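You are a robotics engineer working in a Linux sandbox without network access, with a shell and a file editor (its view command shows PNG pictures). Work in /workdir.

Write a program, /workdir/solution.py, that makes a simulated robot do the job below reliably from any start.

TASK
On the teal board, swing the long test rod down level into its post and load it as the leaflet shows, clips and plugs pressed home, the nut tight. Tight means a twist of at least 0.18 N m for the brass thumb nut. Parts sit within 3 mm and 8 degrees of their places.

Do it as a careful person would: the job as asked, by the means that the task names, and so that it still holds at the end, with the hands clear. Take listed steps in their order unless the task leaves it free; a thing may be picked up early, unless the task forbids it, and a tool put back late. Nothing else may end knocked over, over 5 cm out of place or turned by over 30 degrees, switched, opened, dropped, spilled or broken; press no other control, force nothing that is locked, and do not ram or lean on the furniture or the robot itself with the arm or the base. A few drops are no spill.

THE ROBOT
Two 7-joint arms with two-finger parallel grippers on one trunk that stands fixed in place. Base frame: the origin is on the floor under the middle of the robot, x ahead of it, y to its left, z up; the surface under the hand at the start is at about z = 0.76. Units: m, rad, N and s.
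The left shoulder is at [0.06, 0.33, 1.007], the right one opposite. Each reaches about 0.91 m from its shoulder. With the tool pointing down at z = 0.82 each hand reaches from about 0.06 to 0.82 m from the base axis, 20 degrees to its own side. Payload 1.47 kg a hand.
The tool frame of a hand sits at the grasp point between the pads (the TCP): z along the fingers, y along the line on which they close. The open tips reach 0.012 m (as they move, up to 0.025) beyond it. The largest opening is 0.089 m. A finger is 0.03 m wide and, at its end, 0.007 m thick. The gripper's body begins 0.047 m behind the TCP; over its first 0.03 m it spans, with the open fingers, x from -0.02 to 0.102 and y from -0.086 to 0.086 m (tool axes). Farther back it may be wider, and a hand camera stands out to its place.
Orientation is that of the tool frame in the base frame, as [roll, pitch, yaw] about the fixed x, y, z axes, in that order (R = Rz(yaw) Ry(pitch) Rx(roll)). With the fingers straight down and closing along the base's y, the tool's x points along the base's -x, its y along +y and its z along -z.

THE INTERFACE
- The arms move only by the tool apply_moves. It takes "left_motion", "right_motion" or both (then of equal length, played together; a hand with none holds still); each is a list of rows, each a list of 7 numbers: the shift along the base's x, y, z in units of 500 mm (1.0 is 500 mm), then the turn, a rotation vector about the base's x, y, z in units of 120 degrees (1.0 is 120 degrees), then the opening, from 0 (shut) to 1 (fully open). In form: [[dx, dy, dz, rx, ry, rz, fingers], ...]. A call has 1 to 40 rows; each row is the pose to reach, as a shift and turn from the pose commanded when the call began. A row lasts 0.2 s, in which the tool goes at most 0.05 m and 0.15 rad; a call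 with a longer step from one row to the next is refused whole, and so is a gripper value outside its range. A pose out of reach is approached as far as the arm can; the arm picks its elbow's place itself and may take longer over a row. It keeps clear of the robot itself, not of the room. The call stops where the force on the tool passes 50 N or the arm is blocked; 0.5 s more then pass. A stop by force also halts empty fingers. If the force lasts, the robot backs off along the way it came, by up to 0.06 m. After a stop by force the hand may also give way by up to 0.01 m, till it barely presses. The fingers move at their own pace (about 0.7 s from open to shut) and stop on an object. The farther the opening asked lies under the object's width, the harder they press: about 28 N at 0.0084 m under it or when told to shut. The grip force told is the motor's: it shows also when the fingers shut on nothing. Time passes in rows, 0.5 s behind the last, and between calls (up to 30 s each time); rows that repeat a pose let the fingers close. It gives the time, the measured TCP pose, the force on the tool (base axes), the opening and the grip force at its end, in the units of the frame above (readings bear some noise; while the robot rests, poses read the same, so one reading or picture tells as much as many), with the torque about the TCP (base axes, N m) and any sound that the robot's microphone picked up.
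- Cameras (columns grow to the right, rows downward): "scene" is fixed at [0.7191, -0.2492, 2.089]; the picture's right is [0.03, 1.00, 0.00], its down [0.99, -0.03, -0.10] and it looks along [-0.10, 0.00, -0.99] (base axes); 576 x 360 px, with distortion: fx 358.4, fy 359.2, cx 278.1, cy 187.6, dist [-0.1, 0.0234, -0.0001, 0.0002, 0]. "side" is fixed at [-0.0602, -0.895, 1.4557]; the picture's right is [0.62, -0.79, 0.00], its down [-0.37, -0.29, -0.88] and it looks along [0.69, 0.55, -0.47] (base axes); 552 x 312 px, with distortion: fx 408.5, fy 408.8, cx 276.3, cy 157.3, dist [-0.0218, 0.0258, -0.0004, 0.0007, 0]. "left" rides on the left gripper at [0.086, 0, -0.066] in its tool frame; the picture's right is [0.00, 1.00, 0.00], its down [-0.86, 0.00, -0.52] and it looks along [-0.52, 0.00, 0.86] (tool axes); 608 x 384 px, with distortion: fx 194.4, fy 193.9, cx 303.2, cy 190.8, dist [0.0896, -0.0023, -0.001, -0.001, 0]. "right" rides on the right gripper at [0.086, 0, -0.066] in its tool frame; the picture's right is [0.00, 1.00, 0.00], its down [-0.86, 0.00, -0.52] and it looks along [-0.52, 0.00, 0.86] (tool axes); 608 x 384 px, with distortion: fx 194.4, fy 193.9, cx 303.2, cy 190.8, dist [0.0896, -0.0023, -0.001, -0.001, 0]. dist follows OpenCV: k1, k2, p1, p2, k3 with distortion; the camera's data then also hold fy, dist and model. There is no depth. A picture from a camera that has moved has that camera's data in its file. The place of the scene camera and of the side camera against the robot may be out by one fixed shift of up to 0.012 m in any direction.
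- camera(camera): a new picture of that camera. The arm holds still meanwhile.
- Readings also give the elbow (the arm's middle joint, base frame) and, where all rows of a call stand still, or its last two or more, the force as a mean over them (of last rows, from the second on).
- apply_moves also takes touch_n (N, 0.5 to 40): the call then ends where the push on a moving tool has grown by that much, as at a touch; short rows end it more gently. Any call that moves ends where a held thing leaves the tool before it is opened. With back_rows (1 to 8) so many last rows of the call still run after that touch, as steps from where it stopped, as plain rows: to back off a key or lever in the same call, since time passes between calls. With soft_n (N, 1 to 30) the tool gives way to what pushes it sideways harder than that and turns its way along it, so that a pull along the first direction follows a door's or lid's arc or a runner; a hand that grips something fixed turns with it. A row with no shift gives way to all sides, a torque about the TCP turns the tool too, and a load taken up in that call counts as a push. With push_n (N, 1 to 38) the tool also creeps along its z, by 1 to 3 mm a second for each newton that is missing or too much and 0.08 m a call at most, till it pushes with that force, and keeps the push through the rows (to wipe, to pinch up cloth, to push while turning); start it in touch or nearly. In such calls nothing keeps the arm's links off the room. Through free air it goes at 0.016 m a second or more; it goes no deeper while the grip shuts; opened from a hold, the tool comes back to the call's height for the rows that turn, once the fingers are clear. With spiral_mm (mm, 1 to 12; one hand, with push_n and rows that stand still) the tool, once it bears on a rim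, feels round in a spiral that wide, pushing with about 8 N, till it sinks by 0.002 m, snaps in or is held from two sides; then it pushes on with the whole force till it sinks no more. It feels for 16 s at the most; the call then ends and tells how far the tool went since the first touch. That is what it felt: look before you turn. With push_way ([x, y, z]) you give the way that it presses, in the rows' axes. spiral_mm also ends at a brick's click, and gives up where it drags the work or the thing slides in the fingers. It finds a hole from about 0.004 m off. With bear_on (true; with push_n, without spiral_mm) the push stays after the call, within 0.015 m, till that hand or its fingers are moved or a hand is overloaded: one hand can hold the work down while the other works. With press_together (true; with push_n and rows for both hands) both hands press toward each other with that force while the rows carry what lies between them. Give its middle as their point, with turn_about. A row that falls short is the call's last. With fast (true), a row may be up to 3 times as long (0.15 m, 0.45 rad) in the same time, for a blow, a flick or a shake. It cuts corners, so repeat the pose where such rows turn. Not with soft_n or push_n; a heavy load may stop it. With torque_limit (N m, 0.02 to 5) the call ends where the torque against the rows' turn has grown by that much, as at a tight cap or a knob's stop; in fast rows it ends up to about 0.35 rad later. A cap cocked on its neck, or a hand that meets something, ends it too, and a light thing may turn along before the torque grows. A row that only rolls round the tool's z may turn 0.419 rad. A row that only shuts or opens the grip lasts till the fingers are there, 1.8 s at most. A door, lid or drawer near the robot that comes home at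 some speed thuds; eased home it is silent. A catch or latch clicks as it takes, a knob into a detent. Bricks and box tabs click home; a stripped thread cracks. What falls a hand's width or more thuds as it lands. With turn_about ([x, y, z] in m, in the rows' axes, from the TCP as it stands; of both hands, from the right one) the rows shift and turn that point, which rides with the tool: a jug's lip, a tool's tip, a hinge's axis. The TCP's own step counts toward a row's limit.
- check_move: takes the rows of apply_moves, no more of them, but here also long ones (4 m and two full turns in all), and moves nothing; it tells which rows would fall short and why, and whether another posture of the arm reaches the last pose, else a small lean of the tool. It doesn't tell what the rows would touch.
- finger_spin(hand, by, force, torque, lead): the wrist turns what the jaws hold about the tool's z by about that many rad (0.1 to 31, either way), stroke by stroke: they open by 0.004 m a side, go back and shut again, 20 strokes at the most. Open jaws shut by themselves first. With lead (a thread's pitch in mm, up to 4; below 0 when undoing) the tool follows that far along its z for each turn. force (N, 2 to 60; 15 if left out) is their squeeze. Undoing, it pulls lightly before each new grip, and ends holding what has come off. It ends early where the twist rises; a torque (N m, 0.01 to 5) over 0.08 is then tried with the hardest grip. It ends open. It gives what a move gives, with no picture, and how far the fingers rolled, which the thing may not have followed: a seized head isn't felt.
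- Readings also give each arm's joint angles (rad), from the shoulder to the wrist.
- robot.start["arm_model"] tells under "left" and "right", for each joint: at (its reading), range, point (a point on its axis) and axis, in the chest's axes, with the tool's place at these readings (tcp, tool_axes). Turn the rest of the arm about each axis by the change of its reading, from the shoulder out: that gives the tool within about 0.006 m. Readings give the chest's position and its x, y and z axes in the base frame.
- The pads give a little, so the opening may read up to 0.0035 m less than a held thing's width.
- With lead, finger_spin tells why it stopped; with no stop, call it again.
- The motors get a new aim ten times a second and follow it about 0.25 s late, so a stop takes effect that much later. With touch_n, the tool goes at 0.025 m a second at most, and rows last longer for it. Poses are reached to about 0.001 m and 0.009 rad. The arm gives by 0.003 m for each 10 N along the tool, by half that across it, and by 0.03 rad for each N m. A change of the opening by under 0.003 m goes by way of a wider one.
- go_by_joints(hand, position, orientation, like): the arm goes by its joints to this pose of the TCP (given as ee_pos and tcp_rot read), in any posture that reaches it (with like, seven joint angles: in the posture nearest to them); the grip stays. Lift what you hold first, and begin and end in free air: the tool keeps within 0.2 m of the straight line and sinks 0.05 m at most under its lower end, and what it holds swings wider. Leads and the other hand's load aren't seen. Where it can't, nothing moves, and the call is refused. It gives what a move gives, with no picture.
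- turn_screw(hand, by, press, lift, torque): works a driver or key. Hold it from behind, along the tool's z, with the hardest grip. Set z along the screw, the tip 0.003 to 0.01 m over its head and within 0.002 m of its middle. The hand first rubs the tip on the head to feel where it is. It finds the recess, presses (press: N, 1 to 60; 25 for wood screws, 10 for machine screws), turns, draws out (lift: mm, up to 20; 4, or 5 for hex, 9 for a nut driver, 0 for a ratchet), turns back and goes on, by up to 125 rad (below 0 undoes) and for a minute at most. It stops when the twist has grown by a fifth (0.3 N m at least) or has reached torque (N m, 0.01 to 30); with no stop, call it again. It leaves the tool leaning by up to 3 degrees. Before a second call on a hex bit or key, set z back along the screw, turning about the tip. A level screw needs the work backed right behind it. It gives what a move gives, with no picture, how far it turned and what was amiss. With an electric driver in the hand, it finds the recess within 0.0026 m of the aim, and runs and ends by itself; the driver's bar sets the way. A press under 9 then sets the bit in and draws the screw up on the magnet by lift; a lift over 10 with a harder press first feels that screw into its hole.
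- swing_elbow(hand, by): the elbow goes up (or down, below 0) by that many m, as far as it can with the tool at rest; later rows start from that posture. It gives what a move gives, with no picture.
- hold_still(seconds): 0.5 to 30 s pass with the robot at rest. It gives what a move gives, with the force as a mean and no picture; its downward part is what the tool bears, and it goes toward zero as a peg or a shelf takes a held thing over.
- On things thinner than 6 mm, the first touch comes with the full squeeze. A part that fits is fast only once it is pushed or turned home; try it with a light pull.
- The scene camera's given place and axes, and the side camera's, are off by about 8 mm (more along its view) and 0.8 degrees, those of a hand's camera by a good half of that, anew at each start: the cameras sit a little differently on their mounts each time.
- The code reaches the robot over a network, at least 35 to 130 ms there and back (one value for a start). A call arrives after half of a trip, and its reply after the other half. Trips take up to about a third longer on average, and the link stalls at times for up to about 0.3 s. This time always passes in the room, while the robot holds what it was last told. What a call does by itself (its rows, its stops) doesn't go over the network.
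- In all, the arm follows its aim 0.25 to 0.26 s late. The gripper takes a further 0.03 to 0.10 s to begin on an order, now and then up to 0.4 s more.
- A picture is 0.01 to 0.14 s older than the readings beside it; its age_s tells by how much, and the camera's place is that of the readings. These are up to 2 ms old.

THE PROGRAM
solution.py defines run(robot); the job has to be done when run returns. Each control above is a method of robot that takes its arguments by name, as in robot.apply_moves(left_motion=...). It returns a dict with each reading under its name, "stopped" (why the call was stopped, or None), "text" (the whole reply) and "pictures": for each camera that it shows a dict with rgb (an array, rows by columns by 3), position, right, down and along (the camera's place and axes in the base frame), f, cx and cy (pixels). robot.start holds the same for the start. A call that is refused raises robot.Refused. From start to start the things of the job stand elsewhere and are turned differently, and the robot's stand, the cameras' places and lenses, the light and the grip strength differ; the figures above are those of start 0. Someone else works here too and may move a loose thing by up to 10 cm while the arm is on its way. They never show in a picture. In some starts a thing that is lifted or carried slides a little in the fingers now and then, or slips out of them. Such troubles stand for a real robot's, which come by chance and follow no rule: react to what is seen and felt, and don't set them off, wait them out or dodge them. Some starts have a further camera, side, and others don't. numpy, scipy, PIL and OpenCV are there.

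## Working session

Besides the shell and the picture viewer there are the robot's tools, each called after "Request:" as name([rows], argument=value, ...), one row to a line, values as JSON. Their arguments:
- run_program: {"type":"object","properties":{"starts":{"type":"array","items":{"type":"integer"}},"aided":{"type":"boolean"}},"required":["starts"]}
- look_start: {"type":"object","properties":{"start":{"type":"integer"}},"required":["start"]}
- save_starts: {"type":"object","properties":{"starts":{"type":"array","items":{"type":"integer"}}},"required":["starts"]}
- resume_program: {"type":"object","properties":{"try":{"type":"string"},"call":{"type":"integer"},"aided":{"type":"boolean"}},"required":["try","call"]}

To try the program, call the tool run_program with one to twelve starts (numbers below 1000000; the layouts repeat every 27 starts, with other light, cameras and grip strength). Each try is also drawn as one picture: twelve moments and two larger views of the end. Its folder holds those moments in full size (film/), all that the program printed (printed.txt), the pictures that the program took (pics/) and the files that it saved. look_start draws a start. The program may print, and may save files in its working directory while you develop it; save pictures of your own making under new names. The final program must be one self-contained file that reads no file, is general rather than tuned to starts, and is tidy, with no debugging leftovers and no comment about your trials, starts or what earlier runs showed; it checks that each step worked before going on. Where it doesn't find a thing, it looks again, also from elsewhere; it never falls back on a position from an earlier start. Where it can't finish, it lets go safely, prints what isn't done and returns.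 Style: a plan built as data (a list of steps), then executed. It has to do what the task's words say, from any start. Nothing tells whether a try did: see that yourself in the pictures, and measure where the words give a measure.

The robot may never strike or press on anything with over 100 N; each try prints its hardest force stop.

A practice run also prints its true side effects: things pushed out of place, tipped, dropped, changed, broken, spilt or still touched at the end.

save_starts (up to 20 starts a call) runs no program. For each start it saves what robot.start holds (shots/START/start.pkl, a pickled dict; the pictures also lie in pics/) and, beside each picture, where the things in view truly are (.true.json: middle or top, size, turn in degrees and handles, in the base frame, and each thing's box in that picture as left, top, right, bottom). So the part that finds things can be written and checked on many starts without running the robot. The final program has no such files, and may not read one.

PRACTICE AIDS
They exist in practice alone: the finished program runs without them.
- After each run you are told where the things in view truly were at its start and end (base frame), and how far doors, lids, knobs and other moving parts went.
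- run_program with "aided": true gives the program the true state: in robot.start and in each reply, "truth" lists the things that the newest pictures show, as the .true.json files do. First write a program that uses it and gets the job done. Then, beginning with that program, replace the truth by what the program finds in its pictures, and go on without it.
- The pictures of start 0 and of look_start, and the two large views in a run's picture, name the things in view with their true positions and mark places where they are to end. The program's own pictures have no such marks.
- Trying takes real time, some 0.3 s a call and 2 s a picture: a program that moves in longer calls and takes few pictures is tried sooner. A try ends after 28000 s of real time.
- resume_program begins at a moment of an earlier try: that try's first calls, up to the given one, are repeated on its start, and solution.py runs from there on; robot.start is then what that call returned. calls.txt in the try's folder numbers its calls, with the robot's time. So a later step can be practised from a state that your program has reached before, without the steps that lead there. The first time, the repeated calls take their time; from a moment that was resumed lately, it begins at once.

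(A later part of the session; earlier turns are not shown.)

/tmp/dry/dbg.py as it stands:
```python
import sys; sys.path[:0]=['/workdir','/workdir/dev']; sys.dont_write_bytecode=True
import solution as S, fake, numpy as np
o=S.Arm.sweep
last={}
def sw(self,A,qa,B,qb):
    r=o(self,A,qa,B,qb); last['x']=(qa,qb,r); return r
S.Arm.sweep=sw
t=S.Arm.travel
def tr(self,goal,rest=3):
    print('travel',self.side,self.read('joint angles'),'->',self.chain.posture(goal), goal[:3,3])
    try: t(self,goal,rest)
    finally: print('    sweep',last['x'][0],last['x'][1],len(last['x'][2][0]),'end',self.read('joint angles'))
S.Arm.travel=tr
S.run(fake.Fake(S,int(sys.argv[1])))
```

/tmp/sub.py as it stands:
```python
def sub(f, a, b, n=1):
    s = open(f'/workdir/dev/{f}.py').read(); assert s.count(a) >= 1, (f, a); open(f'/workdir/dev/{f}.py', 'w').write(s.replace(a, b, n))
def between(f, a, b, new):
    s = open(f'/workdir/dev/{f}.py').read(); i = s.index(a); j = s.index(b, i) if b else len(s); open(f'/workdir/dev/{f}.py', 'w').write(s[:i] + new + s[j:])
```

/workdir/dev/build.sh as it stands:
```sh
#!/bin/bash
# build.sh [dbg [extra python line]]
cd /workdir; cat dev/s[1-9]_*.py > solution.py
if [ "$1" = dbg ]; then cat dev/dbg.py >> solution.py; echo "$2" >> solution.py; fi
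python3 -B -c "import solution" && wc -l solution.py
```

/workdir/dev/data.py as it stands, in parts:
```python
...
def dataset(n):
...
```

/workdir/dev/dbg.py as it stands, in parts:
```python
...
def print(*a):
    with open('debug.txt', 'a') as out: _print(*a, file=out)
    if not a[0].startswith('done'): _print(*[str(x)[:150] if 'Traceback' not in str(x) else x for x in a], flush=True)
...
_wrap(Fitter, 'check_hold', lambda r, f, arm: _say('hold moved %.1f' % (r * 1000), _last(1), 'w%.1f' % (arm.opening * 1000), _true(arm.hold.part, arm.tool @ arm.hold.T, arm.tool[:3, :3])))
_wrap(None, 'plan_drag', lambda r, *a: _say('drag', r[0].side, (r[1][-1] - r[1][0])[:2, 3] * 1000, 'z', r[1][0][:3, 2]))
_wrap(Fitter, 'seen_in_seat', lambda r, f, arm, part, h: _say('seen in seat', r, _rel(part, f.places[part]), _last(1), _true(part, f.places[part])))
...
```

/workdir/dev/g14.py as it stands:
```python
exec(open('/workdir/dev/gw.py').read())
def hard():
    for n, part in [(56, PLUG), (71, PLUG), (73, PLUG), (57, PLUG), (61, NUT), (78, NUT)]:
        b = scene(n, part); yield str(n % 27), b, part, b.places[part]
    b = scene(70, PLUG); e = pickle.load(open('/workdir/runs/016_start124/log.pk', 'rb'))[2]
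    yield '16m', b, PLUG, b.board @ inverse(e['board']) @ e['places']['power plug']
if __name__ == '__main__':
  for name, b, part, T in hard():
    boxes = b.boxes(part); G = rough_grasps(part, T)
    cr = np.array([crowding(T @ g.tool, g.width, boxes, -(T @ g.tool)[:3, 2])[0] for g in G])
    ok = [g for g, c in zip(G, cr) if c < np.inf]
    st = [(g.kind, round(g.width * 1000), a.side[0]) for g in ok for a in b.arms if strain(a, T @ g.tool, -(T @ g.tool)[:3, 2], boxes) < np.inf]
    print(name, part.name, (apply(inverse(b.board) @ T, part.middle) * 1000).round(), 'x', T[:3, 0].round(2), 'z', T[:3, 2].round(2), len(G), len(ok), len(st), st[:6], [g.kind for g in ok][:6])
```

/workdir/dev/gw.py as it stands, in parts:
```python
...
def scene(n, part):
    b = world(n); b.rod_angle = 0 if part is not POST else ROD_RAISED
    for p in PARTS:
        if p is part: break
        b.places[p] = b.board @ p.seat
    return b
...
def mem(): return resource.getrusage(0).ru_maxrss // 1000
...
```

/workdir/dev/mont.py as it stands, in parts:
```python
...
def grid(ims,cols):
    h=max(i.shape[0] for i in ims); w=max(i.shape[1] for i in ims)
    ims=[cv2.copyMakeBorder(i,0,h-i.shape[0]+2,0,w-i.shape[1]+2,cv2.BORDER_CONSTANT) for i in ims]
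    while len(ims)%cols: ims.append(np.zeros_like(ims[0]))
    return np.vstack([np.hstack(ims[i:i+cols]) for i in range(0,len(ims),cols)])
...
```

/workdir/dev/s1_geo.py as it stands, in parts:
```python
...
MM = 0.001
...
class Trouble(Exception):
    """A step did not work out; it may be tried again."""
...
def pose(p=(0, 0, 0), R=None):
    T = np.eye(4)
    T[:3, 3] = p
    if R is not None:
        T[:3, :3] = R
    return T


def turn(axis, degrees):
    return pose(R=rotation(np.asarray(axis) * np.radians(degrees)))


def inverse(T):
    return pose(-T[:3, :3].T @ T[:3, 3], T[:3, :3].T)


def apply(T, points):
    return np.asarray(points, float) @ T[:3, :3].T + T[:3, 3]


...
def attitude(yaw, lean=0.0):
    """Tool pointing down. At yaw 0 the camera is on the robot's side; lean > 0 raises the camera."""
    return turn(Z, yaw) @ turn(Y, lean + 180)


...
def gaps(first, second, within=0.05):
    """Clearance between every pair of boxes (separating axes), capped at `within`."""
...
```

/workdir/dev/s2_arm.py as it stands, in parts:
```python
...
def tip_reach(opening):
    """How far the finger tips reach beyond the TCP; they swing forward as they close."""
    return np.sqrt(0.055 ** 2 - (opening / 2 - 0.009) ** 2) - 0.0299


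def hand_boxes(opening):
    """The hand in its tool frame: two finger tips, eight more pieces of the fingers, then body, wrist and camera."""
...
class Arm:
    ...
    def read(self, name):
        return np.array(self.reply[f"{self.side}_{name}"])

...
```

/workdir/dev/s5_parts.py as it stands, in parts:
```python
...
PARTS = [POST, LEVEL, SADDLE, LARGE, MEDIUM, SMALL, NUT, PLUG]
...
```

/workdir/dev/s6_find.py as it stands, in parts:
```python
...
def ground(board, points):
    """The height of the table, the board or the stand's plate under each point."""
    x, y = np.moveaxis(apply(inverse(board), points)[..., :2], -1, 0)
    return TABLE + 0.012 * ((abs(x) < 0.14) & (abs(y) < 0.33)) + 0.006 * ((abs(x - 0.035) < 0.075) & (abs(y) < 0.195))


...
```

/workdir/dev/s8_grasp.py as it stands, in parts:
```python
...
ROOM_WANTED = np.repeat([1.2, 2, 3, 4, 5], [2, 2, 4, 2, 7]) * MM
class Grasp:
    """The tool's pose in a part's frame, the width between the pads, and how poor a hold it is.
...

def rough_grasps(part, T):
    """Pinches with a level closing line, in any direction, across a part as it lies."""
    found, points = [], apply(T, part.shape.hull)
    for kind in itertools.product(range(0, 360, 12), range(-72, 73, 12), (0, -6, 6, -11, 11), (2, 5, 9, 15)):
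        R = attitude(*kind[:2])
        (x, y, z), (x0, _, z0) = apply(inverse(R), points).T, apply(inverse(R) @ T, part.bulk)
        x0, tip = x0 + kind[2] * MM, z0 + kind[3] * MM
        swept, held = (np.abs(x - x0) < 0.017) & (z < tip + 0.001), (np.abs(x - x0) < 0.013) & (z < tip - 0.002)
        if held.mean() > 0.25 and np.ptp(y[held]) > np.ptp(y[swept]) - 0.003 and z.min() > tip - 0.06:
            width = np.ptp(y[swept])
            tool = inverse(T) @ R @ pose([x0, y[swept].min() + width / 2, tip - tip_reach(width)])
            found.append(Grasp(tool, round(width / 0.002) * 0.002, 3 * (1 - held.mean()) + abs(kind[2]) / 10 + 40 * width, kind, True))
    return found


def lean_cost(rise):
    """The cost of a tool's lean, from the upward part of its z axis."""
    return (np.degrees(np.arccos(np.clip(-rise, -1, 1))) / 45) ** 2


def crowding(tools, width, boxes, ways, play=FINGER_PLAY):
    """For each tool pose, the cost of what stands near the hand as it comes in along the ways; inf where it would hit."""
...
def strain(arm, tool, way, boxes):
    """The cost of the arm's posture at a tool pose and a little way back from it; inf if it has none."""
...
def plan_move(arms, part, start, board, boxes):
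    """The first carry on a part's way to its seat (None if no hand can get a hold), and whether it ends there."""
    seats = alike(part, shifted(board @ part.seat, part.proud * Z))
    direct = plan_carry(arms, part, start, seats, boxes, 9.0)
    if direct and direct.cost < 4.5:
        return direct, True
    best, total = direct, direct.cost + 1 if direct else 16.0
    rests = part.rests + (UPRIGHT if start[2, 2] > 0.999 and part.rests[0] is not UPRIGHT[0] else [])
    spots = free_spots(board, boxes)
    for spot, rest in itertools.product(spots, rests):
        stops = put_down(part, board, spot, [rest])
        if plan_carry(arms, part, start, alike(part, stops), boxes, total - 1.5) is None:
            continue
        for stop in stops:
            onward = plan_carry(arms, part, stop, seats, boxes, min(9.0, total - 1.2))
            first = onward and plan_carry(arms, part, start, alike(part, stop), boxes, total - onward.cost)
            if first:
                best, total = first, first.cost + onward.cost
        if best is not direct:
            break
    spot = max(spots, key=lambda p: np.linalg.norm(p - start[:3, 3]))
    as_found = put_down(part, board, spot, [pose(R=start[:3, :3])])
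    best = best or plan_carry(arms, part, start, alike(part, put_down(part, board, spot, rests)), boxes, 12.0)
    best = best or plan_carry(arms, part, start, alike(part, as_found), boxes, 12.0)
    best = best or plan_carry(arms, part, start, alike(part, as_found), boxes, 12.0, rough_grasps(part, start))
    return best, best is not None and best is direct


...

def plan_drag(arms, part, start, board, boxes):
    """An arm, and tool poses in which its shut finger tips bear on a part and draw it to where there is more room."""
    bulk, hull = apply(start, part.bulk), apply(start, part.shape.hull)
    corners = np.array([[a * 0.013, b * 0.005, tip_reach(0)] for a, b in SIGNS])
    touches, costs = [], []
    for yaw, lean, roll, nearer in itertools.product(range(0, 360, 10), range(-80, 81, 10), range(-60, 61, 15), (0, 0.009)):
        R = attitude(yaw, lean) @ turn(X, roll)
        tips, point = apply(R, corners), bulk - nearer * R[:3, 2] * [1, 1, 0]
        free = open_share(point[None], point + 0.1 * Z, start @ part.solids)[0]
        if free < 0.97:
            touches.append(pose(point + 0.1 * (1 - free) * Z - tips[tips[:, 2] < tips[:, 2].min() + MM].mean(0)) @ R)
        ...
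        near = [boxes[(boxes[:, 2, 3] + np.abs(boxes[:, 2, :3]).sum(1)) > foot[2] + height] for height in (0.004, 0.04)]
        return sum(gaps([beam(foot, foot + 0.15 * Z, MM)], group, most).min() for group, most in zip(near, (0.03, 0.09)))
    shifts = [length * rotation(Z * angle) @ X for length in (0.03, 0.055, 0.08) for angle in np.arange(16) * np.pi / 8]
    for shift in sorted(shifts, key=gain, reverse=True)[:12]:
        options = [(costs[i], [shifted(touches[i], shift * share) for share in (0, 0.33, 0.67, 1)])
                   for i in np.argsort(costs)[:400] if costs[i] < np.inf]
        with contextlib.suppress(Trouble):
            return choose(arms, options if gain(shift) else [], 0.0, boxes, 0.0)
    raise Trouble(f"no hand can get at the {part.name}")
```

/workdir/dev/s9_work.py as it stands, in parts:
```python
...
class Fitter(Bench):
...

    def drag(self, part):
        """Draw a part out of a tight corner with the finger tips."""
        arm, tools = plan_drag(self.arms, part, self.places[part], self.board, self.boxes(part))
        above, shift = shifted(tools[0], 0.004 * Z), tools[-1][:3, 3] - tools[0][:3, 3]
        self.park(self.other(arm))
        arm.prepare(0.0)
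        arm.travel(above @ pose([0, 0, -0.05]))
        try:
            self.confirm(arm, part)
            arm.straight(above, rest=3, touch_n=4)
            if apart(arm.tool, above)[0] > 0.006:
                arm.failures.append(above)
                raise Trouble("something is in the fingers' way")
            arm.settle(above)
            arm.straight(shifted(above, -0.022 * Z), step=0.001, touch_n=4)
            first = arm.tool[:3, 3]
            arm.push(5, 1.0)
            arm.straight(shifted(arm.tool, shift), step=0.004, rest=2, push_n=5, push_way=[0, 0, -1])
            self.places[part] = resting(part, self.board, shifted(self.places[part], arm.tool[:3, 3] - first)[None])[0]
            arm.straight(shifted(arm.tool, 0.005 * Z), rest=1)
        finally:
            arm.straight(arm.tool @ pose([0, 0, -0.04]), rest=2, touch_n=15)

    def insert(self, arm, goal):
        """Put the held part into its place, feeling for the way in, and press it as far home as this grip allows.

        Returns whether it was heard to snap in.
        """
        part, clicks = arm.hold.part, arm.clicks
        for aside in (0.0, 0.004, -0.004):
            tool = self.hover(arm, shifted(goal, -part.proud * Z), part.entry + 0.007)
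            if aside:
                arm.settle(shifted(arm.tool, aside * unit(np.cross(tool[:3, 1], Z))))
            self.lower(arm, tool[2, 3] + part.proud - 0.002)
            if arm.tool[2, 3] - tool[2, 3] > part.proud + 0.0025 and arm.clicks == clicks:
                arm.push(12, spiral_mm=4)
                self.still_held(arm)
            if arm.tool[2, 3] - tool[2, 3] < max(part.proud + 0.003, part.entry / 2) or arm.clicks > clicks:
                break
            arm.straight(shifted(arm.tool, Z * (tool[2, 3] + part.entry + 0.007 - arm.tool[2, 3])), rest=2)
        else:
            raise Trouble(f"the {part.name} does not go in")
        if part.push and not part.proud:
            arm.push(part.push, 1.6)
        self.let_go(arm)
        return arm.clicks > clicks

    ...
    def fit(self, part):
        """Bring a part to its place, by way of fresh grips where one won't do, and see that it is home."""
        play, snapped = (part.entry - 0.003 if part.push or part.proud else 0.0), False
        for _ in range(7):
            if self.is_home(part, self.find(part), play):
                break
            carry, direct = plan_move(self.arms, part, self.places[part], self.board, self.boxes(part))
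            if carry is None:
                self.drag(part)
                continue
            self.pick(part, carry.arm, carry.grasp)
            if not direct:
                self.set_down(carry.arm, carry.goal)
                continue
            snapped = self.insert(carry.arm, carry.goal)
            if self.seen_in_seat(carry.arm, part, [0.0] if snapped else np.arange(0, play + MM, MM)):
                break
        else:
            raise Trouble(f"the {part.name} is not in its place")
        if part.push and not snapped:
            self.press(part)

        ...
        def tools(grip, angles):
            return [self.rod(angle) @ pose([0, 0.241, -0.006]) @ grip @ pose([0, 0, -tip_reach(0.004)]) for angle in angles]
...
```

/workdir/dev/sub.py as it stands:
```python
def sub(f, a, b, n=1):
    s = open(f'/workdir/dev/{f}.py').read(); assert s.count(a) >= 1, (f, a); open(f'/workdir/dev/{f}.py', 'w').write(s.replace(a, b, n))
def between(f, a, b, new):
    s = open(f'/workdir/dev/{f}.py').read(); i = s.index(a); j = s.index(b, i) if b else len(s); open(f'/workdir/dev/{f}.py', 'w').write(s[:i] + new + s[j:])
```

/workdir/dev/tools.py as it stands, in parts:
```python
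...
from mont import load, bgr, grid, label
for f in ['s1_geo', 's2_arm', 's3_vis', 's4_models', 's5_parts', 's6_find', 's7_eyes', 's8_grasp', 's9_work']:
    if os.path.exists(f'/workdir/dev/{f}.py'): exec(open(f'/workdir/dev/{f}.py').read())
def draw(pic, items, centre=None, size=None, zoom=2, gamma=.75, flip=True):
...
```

```bash
cd /workdir; cat > dev/g15.py <<'EOF'
exec(open('/workdir/dev/g14.py').read().split("if __name__ == '__main__':\n  for name")[0])
for name, b, part, T in hard():
    boxes = b.boxes(part); G = rough_grasps(part, T)
    sp = []
    for g in G:
        sp.append(gaps(T @ g.tool @ hand_boxes(g.width + .01), boxes, .013).min())
    sp = np.array(sp); print(name, part.name)
    for i in np.argsort(-sp)[:4]:
        g = G[i]; D = gaps(T @ g.tool @ hand_boxes(g.width + .01), boxes, .013)
        worst = np.argsort(D.min(1) - ROOM_WANTED)[:3]
        print('   ', g.kind, round(g.width * 1000), '%.1f' % (sp[i] * 1000), [(int(k), int(D[k].argmin()), round(D[k].min() * 1000, 1)) for k in worst], [a.side[0] for a in b.arms if strain(a, T @ g.tool, -(T @ g.tool)[:3, 2], boxes) < np.inf])
L = inverse(b.board) @ boxes
for k, B in enumerate(L[:45]): print(k, (B[:3, 3] * 1000).round(), (np.abs(B[:3, :3]).sum(1) * 1000).round(), end='; ')
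EOF
python3 dev/g15.py
```

```text
2 power plug
    (72, -24, -6, 2) 38 1.3 [(0, 18, np.float64(1.3)), (1, 18, np.float64(1.3)), (14, 4, np.float64(7.6))] ['r']
    (84, -24, -6, 2) 36 1.2 [(0, 18, np.float64(1.2)), (1, 18, np.float64(1.2)), (14, 4, np.float64(9.0))] ['r']
    (96, -24, -11, 5) 38 0.5 [(14, 4, np.float64(3.9)), (0, 18, np.float64(0.5)), (1, 18, np.float64(0.5))] ['r']
    (84, -24, -11, 5) 36 0.5 [(0, 18, np.float64(0.5)), (1, 18, np.float64(0.5)), (14, 4, np.float64(4.9))] ['r']
17 power plug
    (240, 60, 11, 5) 42 0.3 [(0, 18, np.float64(0.3)), (1, 18, np.float64(0.3)), (2, 18, np.float64(6.3))] ['r']
    (216, 60, 11, 5) 36 0.1 [(0, 18, np.float64(0.1)), (1, 18, np.float64(0.1)), (3, 19, np.float64(4.0))] ['r']
    (72, -24, -6, 2) 42 0.1 [(0, 3, np.float64(0.1)), (14, 4, np.float64(4.7)), (1, 18, np.float64(1.6))] ['r']
    (60, -36, -6, 2) 42 -0.1 [(0, 18, np.float64(-0.1)), (1, 18, np.float64(-0.1)), (2, 1, np.float64(7.6))] ['r']
19 power plug
    (240, 60, 6, 2) 38 -6.8 [(10, 7, np.float64(-6.8)), (1, 19, np.float64(-5.5)), (5, 1, np.float64(-3.3))] ['r']
    (240, 72, 6, 2) 38 -7.2 [(14, 18, np.float64(-7.2)), (1, 19, np.float64(-6.1)), (11, 25, np.float64(-2.2))] ['r']
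    (240, 60, 0, 5) 38 -7.4 [(10, 7, np.float64(-6.3)), (1, 19, np.float64(-7.4)), (3, 19, np.float64(-6.5))] ['r']
    (228, 72, 11, 15) 42 -7.8 [(14, 18, np.float64(-6.5)), (10, 1, np.float64(-6.4)), (9, 1, np.float64(-6.9))] ['r']
3 power plug
    (108, 60, 0, 2) 34 -12.1 [(10, 1, np.float64(-12.1)), (8, 0, np.float64(-10.9)), (2, 19, np.float64(-10.1))] []
    (96, 72, 6, 5) 36 -13.0 [(14, 18, np.float64(-13.0)), (5, 8, np.float64(-11.1)), (7, 8, np.float64(-7.5))] []
    (108, 72, 11, 2) 34 -13.3 [(14, 19, np.float64(-13.3)), (13, 62, np.float64(-12.4)), (8, 0, np.float64(-10.9))] []
    (108, 72, 11, 5) 36 -14.2 [(14, 19, np.float64(-14.2)), (8, 0, np.float64(-11.3)), (13, 62, np.float64(-9.4))] []
7 thumb nut
    (300, -36, -11, 2) 24 -2.8 [(10, 15, np.float64(0.9)), (1, 18, np.float64(-2.8)), (12, 4, np.float64(1.7))] []
    (120, 36, 11, 2) 24 -2.8 [(10, 15, np.float64(-2.3)), (0, 18, np.float64(-2.8)), (11, 4, np.float64(4.1))] []
    (120, 48, 11, 2) 24 -3.3 [(0, 18, np.float64(-3.3)), (2, 18, np.float64(4.8)), (10, 15, np.float64(9.4))] []
    (108, 48, 11, 2) 20 -3.4 [(10, 15, np.float64(-1.6)), (0, 18, np.float64(-3.4)), (2, 18, np.float64(4.6))] ['r']
24 thumb nut
    (180, 12, 11, 9) 26 1.3 [(11, 4, np.float64(1.3)), (12, 4, np.float64(4.8)), (0, 5, np.float64(4.9))] []
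    (180, 12, 6, 9) 26 0.9 [(11, 4, np.float64(1.3)), (0, 18, np.float64(0.9)), (1, 18, np.float64(0.9))] []
    (192, 0, -11, 2) 28 0.8 [(12, 4, np.float64(1.5)), (0, 18, np.float64(0.8)), (1, 18, np.float64(0.8))] []
    (12, 0, 6, 2) 28 0.8 [(11, 15, np.float64(3.5)), (0, 18, np.float64(0.8)), (1, 18, np.float64(0.8))] []
16m power plug
    (60, -24, -6, 2) 40 1.5 [(0, 18, np.float64(1.5)), (1, 18, np.float64(1.5)), (11, 4, np.float64(9.9))] ['r']
    (84, -24, -6, 2) 38 1.3 [(0, 18, np.float64(1.3)), (1, 18, np.float64(1.3)), (9, 7, np.float64(6.2))] ['r']
    (60, -24, -11, 5) 40 0.8 [(0, 18, np.float64(0.8)), (1, 18, np.float64(0.8)), (11, 4, np.float64(5.5))] ['r']
    (96, -24, -11, 5) 40 0.7 [(9, 7, np.float64(1.2)), (0, 18, np.float64(0.7)), (1, 18, np.float64(0.7))] ['r']
0 [  47. -133.  845.] [20. 40. 67.]; 1 [  71. -145.  870.] [37. 47. 55.]; 2 [  19. -135.  857.] [11. 10. 10.]; 3 [  32. -176.  782.] [44. 16.  4.]; 4 [  75. -116.  914.] [33. 91. 81.]; 5 [ 263. -320.  710.] [438. 880.  50.]; 6 [550. 860. 830.] [350. 340. 170.]; 7 [ 378. -345.  847.] [222. 275.  11.]; 8 [182. -99. 798.] [11. 11. 38.]; 9 [182. -99. 763.] [19. 19.  3.]; 10 [ 402. -345.  798.] [197. 275.  38.]; 11 [ 382. -520.  830.] [218. 100.  70.]; 12 [ 194. -230.  873.] [18. 40. 15.]; 13 [ 193. -240.  863.] [  7. 180.   5.]; 14 [ 412. -345.  889.] [187. 275.  31.]; 15 [251. -44. 867.] [59. 32. 23.]; 16 [335. -75. 915.] [65. 85. 57.]; 17 [300. 285. 868.] [124. 214. 160.]; 18 [  0.   0. 766.] [140. 330.   6.]; 19 [ 35.   0. 775.] [ 75. 195.   3.]; 20 [ 20.  75. 785.] [12. 15.  7.]; 21 [ -20. -165.  785.] [10. 17.  7.]; 22 [ -60. -270.  779.] [ 6. 14.  7.]; 23 [ -90. -180.  779.] [ 2. 10.  7.]; 24 [ 50. 260. 781.] [ 2. 14.  9.]; 25 [  30. -260.  780.] [ 9. 12.  8.]; 26 [ -45. -187.  774.] [4. 9.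 2.]; 27 [ -36. -200.  774.] [13.  4.  2.]; 28 [-45. 187. 774.] [4. 9. 2.]; 29 [-36. 200. 774.] [13.  4.  2.]; 30 [ 115. -187.  774.] [4. 9. 2.]; 31 [ 106. -200.  774.] [13.  4.  2.]; 32 [115. 187. 774.] [4. 9. 2.]; 33 [106. 200. 774.] [13.  4.  2.]; 34 [ -90. -100.  774.] [3. 3. 2.]; 35 [-90. 100. 774.] [3. 3. 2.]; 36 [-90. 180. 774.] [3. 3. 2.]; 37 [-45. 270. 774.] [3. 3. 2.]; 38 [-435.  460.  845.] [ 80.  80. 238.]; 39 [-435. -200.  845.] [ 80.  80. 238.]; 40 [ 20.  11. 857.] [  2. 158.   8.]; 41 [ 20.  -9. 861.] [7. 2. 1.]; 42 [ 20.  17. 861.] [7. 2. 1.]; 43 [ 20. 127. 861.] [7. 2. 1.]; 44 [ 20. 161. 861.] [7. 2. 1.]; 
```

```bash
cd /workdir; cat > dev/g16.py <<'EOF'
exec(open('/workdir/dev/g14.py').read().split("if __name__ == '__main__':\n  for name")[0])
def rough_grasps(part, T, board):
    """Pinches in any direction across a part as it lies, each as deep as the ground allows."""
    cube = np.array(list(itertools.product(np.linspace(-1, 1, 7), repeat=3)))
    sizes = np.abs(np.linalg.det(part.solids))
    points = np.concatenate([apply(T @ B, cube) for B in part.solids])
    shares = np.repeat(sizes / sizes.sum() / len(cube), len(cube))
    found, depths = [], np.arange(15, -16, -1) * MM
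    corners = np.array(list(itertools.product((-0.0155, 0, 0.0155), (-0.032, -0.016, 0, 0.016, 0.032), (0,))))
    for yaw, lean, roll in itertools.product(range(0, 360, 10), range(-70, 71, 10), ROLLS):
        R = attitude(yaw, lean) @ turn(X, roll)
        (x, y, z), (x0, y0, z0) = apply(inverse(R), points).T, apply(inverse(R) @ T, part.bulk)
        for across in (0, -6, 6, -11, 11, -16, 16, -21, 21):
            beside = np.abs(x - x0 - across * MM)
            tips = apply(R, corners + [x0 + across * MM, y0, z0] + depths[:, None, None] * Z)
            tip = z0 + depths[np.argmax((tips[..., 2] - ground(board, tips)).min(1) > 0.0018)]
            swept, held = (beside < 0.017) & (z < tip + 0.001), (beside < 0.014) & (z < tip - 0.0015)
            if shares[held].sum() > LEAST and np.ptp(y[held]) > np.ptp(y[swept]) - 0.003:
                width = np.ptp(y[swept])
                tool = inverse(T) @ R @ pose([x0 + across * MM, y[swept].min() + width / 2, tip - tip_reach(width)])
                cost = -1.5 * np.log(shares[held].sum()) + 40 * width + abs(roll) / 15
                found.append(Grasp(tool, round(width / 0.002) * 0.002, cost, (yaw, lean, roll, across, round(shares[held].sum(), 2)), True))
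    return found
ROLLS = (0, -12, 12, -24, 24); LEAST = 0.06
if __name__ == '__main__':
  for name, b, part, T in list(hard())[int(sys.argv[1])::2]:
    t0 = time.time(); boxes = b.boxes(part); G = rough_grasps(part, T, b.board); t1 = time.time()
    ok = []
    for w in {g.width for g in G}:
        some = [g for g in G if g.width == w]; tools = T @ np.array([g.tool for g in some])
        ok += [g for g, c in zip(some, crowding(tools, w, boxes, -tools[:, :3, 2])) if c < np.inf]
    ok.sort(key=lambda g: g.cost)
    st = [(*map(float, g.kind), round(g.width * 1000), a.side[0]) for g in ok[:200] for a in b.arms if strain(a, T @ g.tool, -(T @ g.tool)[:3, 2], boxes) < np.inf]
    print(name, part.name, len(G), len(ok), len(st), st[:4], '%.0f %.0f s' % (t1 - t0, time.time() - t1), flush=True)
EOF
python3 dev/g16.py 0 & python3 dev/g16.py 1; wait
```

```text
17 power plug 12176 75 75 [(100.0, -30.0, 0.0, -11.0, 0.25, 36, 'r'), (110.0, -30.0, 0.0, -11.0, 0.23, 34, 'r'), (110.0, -30.0, 0.0, -6.0, 0.23, 34, 'r'), (90.0, -30.0, 0.0, -11.0, 0.25, 36, 'r')] 3 2 s
2 power plug 12128 75 74 [(80.0, -20.0, 0.0, 0.0, 0.25, 36, 'r'), (90.0, -20.0, 0.0, 0.0, 0.25, 38, 'r'), (90.0, -20.0, 0.0, -6.0, 0.25, 38, 'r'), (220.0, 50.0, 0.0, 11.0, 0.22, 36, 'r')] 4 2 s
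3 power plug 13010 0 0 [] 3 2 s
19 power plug 13088 0 0 [] 3 1 s
24 thumb nut 12906 260 30 [(170.0, 30.0, -12.0, 11.0, 0.41, 28, 'r'), (170.0, 20.0, -12.0, 11.0, 0.39, 28, 'r'), (170.0, 20.0, -12.0, 6.0, 0.36, 28, 'r'), (160.0, 20.0, -12.0, 6.0, 0.34, 28, 'r')] 3 2 s
7 thumb nut 16470 21 5 [(140.0, 40.0, -12.0, 11.0, 0.23, 26, 'r'), (300.0, -40.0, 0.0, -11.0, 0.12, 22, 'r'), (120.0, 50.0, -12.0, 11.0, 0.14, 20, 'r'), (150.0, 40.0, -24.0, 11.0, 0.19, 26, 'r')] 3 2 s
16m power plug 11926 88 87 [(70.0, -20.0, 0.0, -6.0, 0.25, 38, 'r'), (70.0, -20.0, 0.0, 0.0, 0.25, 38, 'r'), (80.0, -20.0, 0.0, -6.0, 0.25, 38, 'r'), (80.0, -20.0, 0.0, -11.0, 0.24, 38, 'r')] 2 2 s
```

```bash
cd /workdir; cat dev/data.py | head -30; cat dev/m3.py | head -20; ls shots/19 shots/3 shots/3/pics 2>/dev/null
```

```text
exec(open('/workdir/dev/tools.py').read())
NAMES = {'forked rest post': POST, 'clip-on bubble level': LEVEL, 'weight saddle': SADDLE, 'large test weight': LARGE, 'medium test weight': MEDIUM,
         'small test weight': SMALL, 'brass thumb nut': NUT, 'power link plug': PLUG}
TRUE = {v: k for k, v in NAMES.items()}
np.set_printoptions(precision=2, suppress=True, linewidth=200)
def dataset(n):
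    f = sorted(glob.glob(f'/workdir/runs/*_start{n}/data.pk'))[-1]
    d = pickle.load(open(f, 'rb')); pics = []
    for e in d['log']:
        p = Picture(e['pic'], e['carrier'], (lambda m: lambda: m)(d['mounts'][e['side']]))
        p.name, p.side, p.truth, p.e = e['name'], e['side'], e['truth'], e; pics.append(p)
    d['pics'] = pics
    t = pics[-1].truth['torque test leaflet']
    d['leaflet'] = pose(np.array(t['centre']) * [1, 1, 0] + [0, 0, .76]) @ turn(Z, t['yaw'] + 90) @ pose([-.0965, 0, 0])
    F = np.concatenate([d['board'] @ np.concatenate([MOTOR, ROOM, PIVOT @ turn(X, ROD_RAISED) @ np.array(ROD_BOXES), BOARD.cores[0]]), [d['leaflet'] @ EASEL]])
    for p in pics: p.furnish(np.concatenate([p.e['blockers'][:11], F]), [(BOARD, d['board']), (RISER_LEG, d['board'])])
    return d
ALL = [n for n in range(54, 80) if n not in (74, 76)]
exec(open('/workdir/dev/data.py').read())
d = dataset(int(sys.argv[1]))
cv2.imwrite('/workdir/view/a.png', grid([draw(p, [(BOARD, d['board'])] if len(sys.argv) > 2 else [], zoom=1) for p in d['pics'] if p.name == 'ov'], 3))
cv2.imwrite('/workdir/view/b.png', grid([label(draw(p, [], p.truth[TRUE[[q for q in PARTS if q.name == p.name][0]]]['centre'], (150, 150), zoom=2), p.name) for p in d['pics'] if p.name not in ('ov', 'start')], 5))
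shots/19:
pics
start.pkl

shots/3:
pics
start.pkl

shots/3/pics:
000_left.json
000_left.png
000_left.true.json
000_right.json
000_right.png
000_right.true.json
000_scene.json
000_scene.png
000_scene.true.json
000_side.json
000_side.png
000_side.true.json
```

```bash
cd /workdir; cat > /tmp/v.py <<'EOF'
exec(open('/workdir/dev/data.py').read())
ims = []
for n in (73, 57):
    d = dataset(n)
    ps = [p for p in d['pics'] if p.name == 'power plug'][:2]
    ps += [p for p in d['pics'] if p.name == 'ov' and p.side == 'right'][1:3]
    ims += [draw(p, [], zoom=1) for p in ps[-3:]]
cv2.imwrite('/workdir/view/a.png', grid(ims, 3))
EOF
python3 /tmp/v.py
```

```text
(no output)
```

View /workdir/view/a.png

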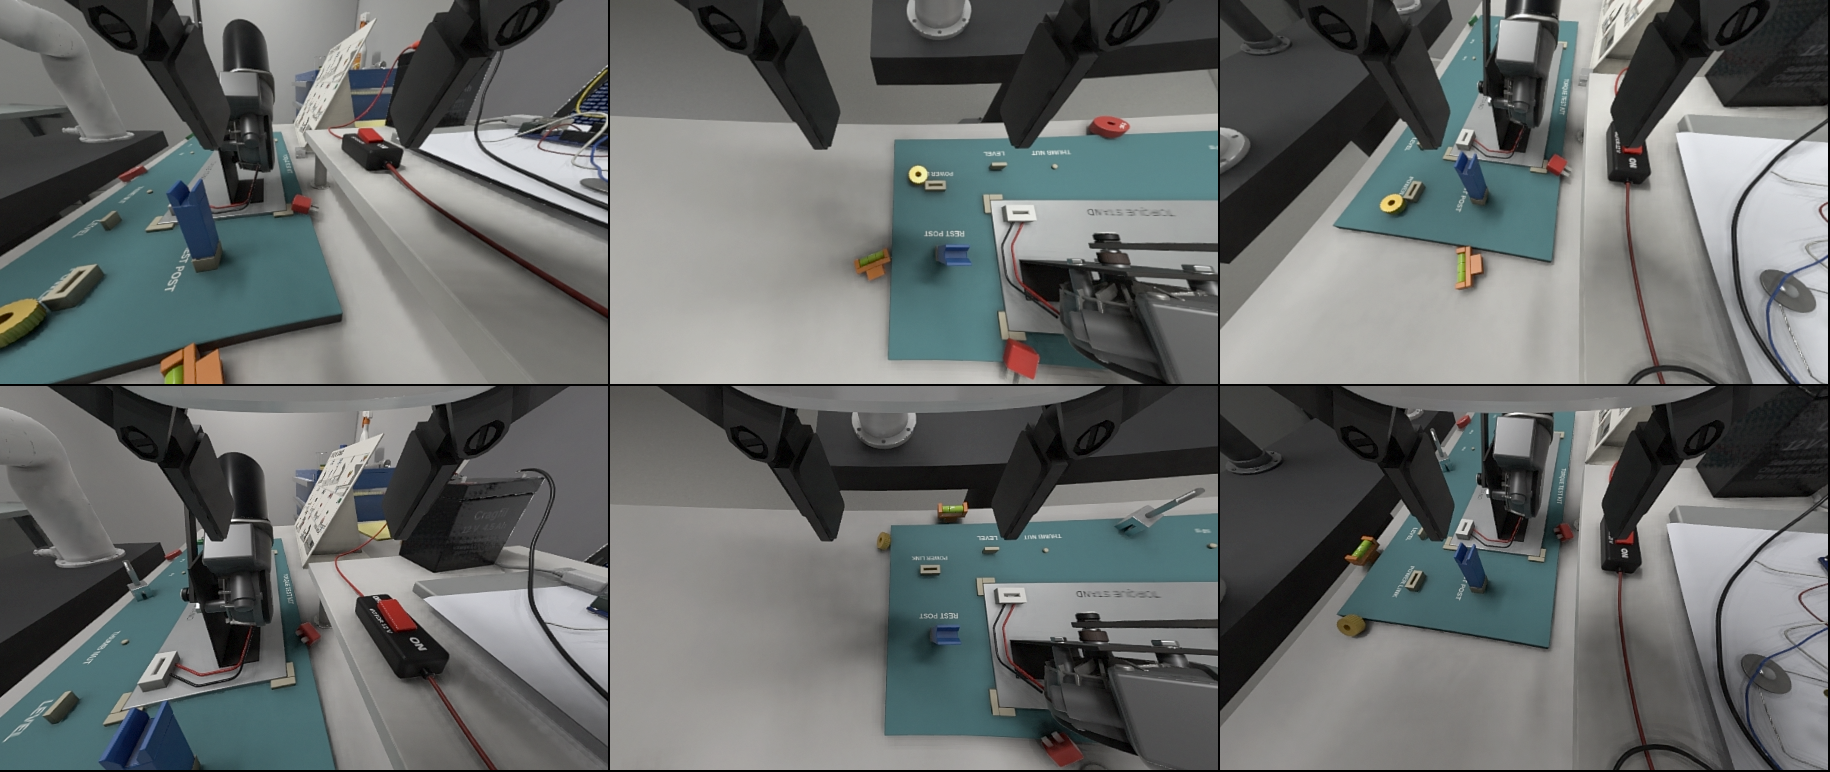

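```bash
cd /workdir; cat > dev/g17.py <<'EOF'
exec(open('/workdir/dev/g16.py').read().split("if __name__ == '__main__':\n  for name")[0] if 0 else open('/workdir/dev/g16.py').read().rsplit("if __name__", 1)[0])
name, b, part, T = [h for h in hard() if h[0] == sys.argv[1]][0]
boxes = b.boxes(part); rng = np.random.default_rng(0)
cube = np.array(list(itertools.product(np.linspace(-1, 1, 7), repeat=3)))
sizes = np.abs(np.linalg.det(part.solids)); points = np.concatenate([apply(T @ B, cube) for B in part.solids]); shares = np.repeat(sizes / sizes.sum() / len(cube), len(cube))
def ev(v, show=False):
    R = attitude(v[0], v[1]) @ turn(X, v[2]); (x, y, z), (x0, y0, z0) = apply(inverse(R), points).T, apply(inverse(R) @ T, part.bulk)
    beside = np.abs(x - x0 - v[3] * MM); tip = z0 + v[4] * MM
    swept, held = (beside < 0.017) & (z < tip + 0.001), (beside < 0.014) & (z < tip - 0.0015)
    if shares[held].sum() < float(sys.argv[2]): return -1 + shares[held].sum()
    width = np.ptp(y[swept]); tool = R @ pose([x0 + v[3] * MM, y[swept].min() + width / 2, tip - tip_reach(width)])
    D = np.minimum(gaps(tool @ hand_boxes(width + .008), boxes, .02), gaps(tool @ hand_boxes(width), boxes, .02)); s = D.min(1) - ROOM_WANTED
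    if show: print(v.round(1), 'w%.0f held %.2f' % (width * 1000, shares[held].sum()), [(int(k), int(D[k].argmin()), round(float(D[k].min()) * 1000, 1)) for k in np.argsort(s)[:4]], [a.side[0] for a in b.arms if strain(a, tool, -tool[:3, 2], boxes) < np.inf])
    return s.min()
V = np.c_[rng.uniform(0, 360, 15000), rng.uniform(-85, 85, 15000), rng.normal(0, 25, 15000), rng.uniform(-22, 22, 15000), rng.uniform(-14, 10, 15000)]
S = np.array([ev(v) for v in V])
for i in np.argsort(-S)[:8]:
    v, s = V[i], S[i]
    for k in range(1500):
        w = v + rng.normal(size=5) * [4, 4, 4, 1.5, 1.5] * rng.choice([.3, 1]); t = ev(w)
        if t > s: v, s = w, t
    print('%.1f' % (s * 1000), end=' '); ev(v, True)
EOF
python3 dev/g17.py 19 0.08 > /tmp/a.txt & python3 dev/g17.py 3 0.05 > /tmp/b.txt; wait; cat /tmp/a.txt; echo; cat /tmp/b.txt
```

```text
-1.6 [220.5  66.2  18.1   5.2 -10.9] w25 held 0.09 [(1, 19, -0.4), (3, 1, 0.5), (10, 7, 4.3), (14, 18, 4.3)] ['r']
-1.3 [257.9  69.  -19.   11.4 -10. ] w27 held 0.08 [(1, 19, -0.1), (3, 1, 0.8), (8, 7, 3.0), (14, 18, 4.3)] ['r']
-0.8 [183.2  53.2  53.   15.   -6.6] w28 held 0.08 [(3, 1, 1.2), (11, 7, 4.4), (10, 18, 5.1), (2, 18, 2.7)] ['r']
-1.5 [260.3  69.  -21.7  12.   -9. ] w27 held 0.09 [(11, 25, 3.5), (1, 19, -0.3), (8, 7, 2.5), (14, 18, 3.6)] ['r']
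-1.0 [247.2  69.9  -4.    9.9 -10.3] w26 held 0.09 [(3, 1, 1.0), (10, 7, 4.3), (1, 19, 0.6), (14, 18, 4.6)] ['r']
-1.4 [230.8  68.5   9.1   7.1 -10.5] w26 held 0.09 [(1, 19, -0.2), (3, 1, 0.7), (14, 18, 4.0), (10, 7, 5.0)] ['r']
-0.9 [245.6  70.   -2.8   9.5 -10.5] w26 held 0.08 [(3, 1, 1.1), (1, 19, 0.4), (14, 18, 4.2), (10, 7, 4.6)] ['r']
-4.6 [230.2  50.5   5.4  -1.3 -10.4] w25 held 0.08 [(3, 1, -2.6), (10, 7, 0.6), (9, 1, -0.3), (1, 19, -2.7)] ['r']

-3.9 [139.1  57.3 -35.7   0.1 -12.2] w20 held 0.05 [(14, 19, 1.1), (10, 7, 1.3), (11, 15, 1.4), (6, 1, -0.5)] []
-7.1 [97.  66.9 -0.5  2.4 -6.7] w27 held 0.21 [(10, 7, -2.1), (14, 19, -1.8), (0, 18, -5.5), (5, 8, -2.7)] []
-4.6 [ 94.1  67.1   1.8   3.  -12.2] w16 held 0.05 [(10, 7, 0.4), (14, 18, 0.6), (0, 18, -3.1), (5, 8, -0.2)] []
-4.4 [100.3  66.7  -4.1   2.5 -12.4] w16 held 0.05 [(10, 7, 0.6), (0, 18, -3.0), (5, 8, -1.1), (14, 18, 0.9)] []
-4.0 [140.1  53.9 -37.7  -5.4 -11.5] w23 held 0.07 [(1, 5, -2.8), (14, 19, 1.0), (11, 15, 1.2), (0, 18, -2.6)] []
-5.0 [ 89.4  67.6   8.4   6.3 -11.8] w18 held 0.06 [(14, 19, 0.0), (10, 7, 0.1), (15, 4, 1.0), (4, 1, 0.3)] []
-4.5 [145.1  57.1 -41.1   4.2 -11.9] w20 held 0.06 [(3, 8, -2.5), (14, 19, 0.6), (6, 1, -1.1), (8, 1, 0.2)] []
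-8.0 [ 46.8  67.2  40.6  11.3 -10.4] w19 held 0.06 [(5, 8, -5.0), (14, 18, -3.0), (15, 4, -2.9), (11, 19, -2.9)] []
```

```bash
cd /workdir; cp dev/s8_grasp.py dev/old_s8_drag.txt; cp dev/s9_work.py dev/old_s9_drag.txt; python3 - <<'EOF'
exec(open('/workdir/dev/sub.py').read())
between('s8_grasp', 'def rough_grasps(part, T):', 'def lean_cost', '''def rough_grasps(part, T, board):
    """Pinches in any direction across a part as it lies, each as deep as the ground allows."""
    cube = np.array(list(itertools.product(np.linspace(-1, 1, 7), repeat=3)))
    sizes = np.abs(np.linalg.det(part.solids))
    points, shares = np.concatenate([apply(T @ B, cube) for B in part.solids]), np.repeat(sizes / sizes.sum() / len(cube), len(cube))
    ends = np.array(list(itertools.product((-15.5, 0, 15.5), range(-32, 33, 16), [0]))) * MM
    found, depths = [], np.arange(15, -16, -1) * MM
    for yaw, lean, roll in itertools.product(range(0, 360, 10), range(-70, 71, 10), (0, -12, 12)):
        R = attitude(yaw, lean) @ turn(X, roll)
        (x, y, z), bulk = apply(inverse(R), points).T, apply(inverse(R) @ T, part.bulk)
        for across in (0, -6, 6, -11, 11, -16, 16):
            x0, y0, z0 = bulk + across * MM * X
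            tips = apply(R, ends + [x0, y0, z0] + depths[:, None, None] * Z)
            tip = z0 + depths[np.argmax((tips[..., 2] - ground(board, tips)).min(1) > 0.0018)]
            swept, held = (np.abs(x - x0) < 0.017) & (z < tip + MM), (np.abs(x - x0) < 0.014) & (z < tip - 0.0015)
            if shares[held].sum() > 0.1 and np.ptp(y[held]) > np.ptp(y[swept]) - 0.003 and z.min() > tip - 0.06:
                width = np.ptp(y[swept])
                tool = inverse(T) @ R @ pose([x0, y[swept].min() + width / 2, tip - tip_reach(width)])
                cost = -1.5 * np.log(shares[held].sum()) + 40 * width + abs(roll) / 15
                found.append(Grasp(tool, round(width / 0.002) * 0.002, cost, (yaw, lean, roll, across), True))
    return found


''')
sub('s8_grasp', 'rough_grasps(part, start))', 'rough_grasps(part, start, board))')
between('s8_grasp', '\n\ndef plan_drag', None, '')
between('s9_work', '    def drag(self, part):', '    def insert(self', '')
sub('s9_work', '''                self.drag(part)
                continue
''', '''                raise Trouble(f"no hand can get at the {part.name}")
''')
s = open('/workdir/dev/dbg.py').read().split('\n'); open('/workdir/dev/dbg.py', 'w').write('\n'.join(l for l in s if 'plan_drag' not in l))
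EOF
cat > dev/g18.py <<'EOF'
"""plans for all layouts: g18.py 0|1"""
exec(open('/workdir/dev/gw.py').read())
for n in ALL[int(sys.argv[1])::2]:
    line = f'{n % 27:2d}'; t0 = time.time()
    for part in PARTS:
        b = scene(n, part)
        if part not in b.places: continue
        T = b.places[part]; txt = ''; boxes = b.boxes(part)
        for k in range(5):
            c, last = plan_move(b.arms, part, T, b.board, boxes)
            if c is None: txt += ' NONE!!'; break
            txt += f' {"R" * c.grasp.rough}{c.arm.side[0]}{c.cost:.1f}'; T = c.goal
            if last: break
        else: txt += ' LOOP!!'
        if k or c is None or c.cost > 4.5: line += f' | {part.name.split()[-1 if "weight" not in part.name[3:] else 0][:3]}' + txt
    print(line, f'{time.time() - t0:.0f}s', mem(), flush=True)
EOF
timeout 570 python3 dev/g18.py 0 > /tmp/a.txt 2>&1 & timeout 570 python3 dev/g18.py 1 > /tmp/b.txt 2>&1; wait; sort -n /tmp/a.txt /tmp/b.txt
```

```text
 0 | plu l5.8 21s 312
 1 | plu r3.0 r6.1 11s 293
 2 | plu Rr4.9 r1.5 l5.6 16s 328
 3 | plu NONE!! 18s 320
 4 | plu Rl3.9 Rl1.9 Rr1.9 Rl1.8 Rr1.8 LOOP!! 24s 332
 5 | plu r5.7 l5.8 14s 335
 6 | lev r4.9 | sad Rr5.0 r4.5 l1.4 | plu l4.8 15s 339
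 7 | nut Rr5.5 r3.4 | plu r2.5 l5.6 25s 344
 8 | sad l8.2 l2.1 | plu r1.4 l5.7 12s 347
 9 | plu l5.7 11s 346
10 7s 352
11 | lev r5.0 | plu r5.2 l5.6 21s 349
12 5s 360
13 | plu l6.4 7s 351
14 | plu r4.1 l5.6 12s 362
15 | sad l4.2 r1.3 | plu l1.7 l5.3 10s 357
16 | lev Rr3.9 r4.2 | plu r4.7 l5.9 16s 365
17 | sad l4.2 r1.3 | plu Rr5.0 l5.9 13s 367
18 | plu r6.4 l5.6 13s 365
19 | lev Rr2.9 l4.8 | sad Rl4.7 l4.2 r1.3 | plu NONE!! 20s 367
21 | sad l4.4 r1.3 | plu r1.4 l5.5 14s 365
23 | lev r4.7 | plu l2.7 l5.6 19s 367
24 | nut r2.6 l2.9 | plu Rr4.1 l1.6 l5.6 42s 365
25 | lev r5.5 12s 367
```

```bash
cd /workdir; dev/build.sh dbg
```

```text
2072 solution.py
```

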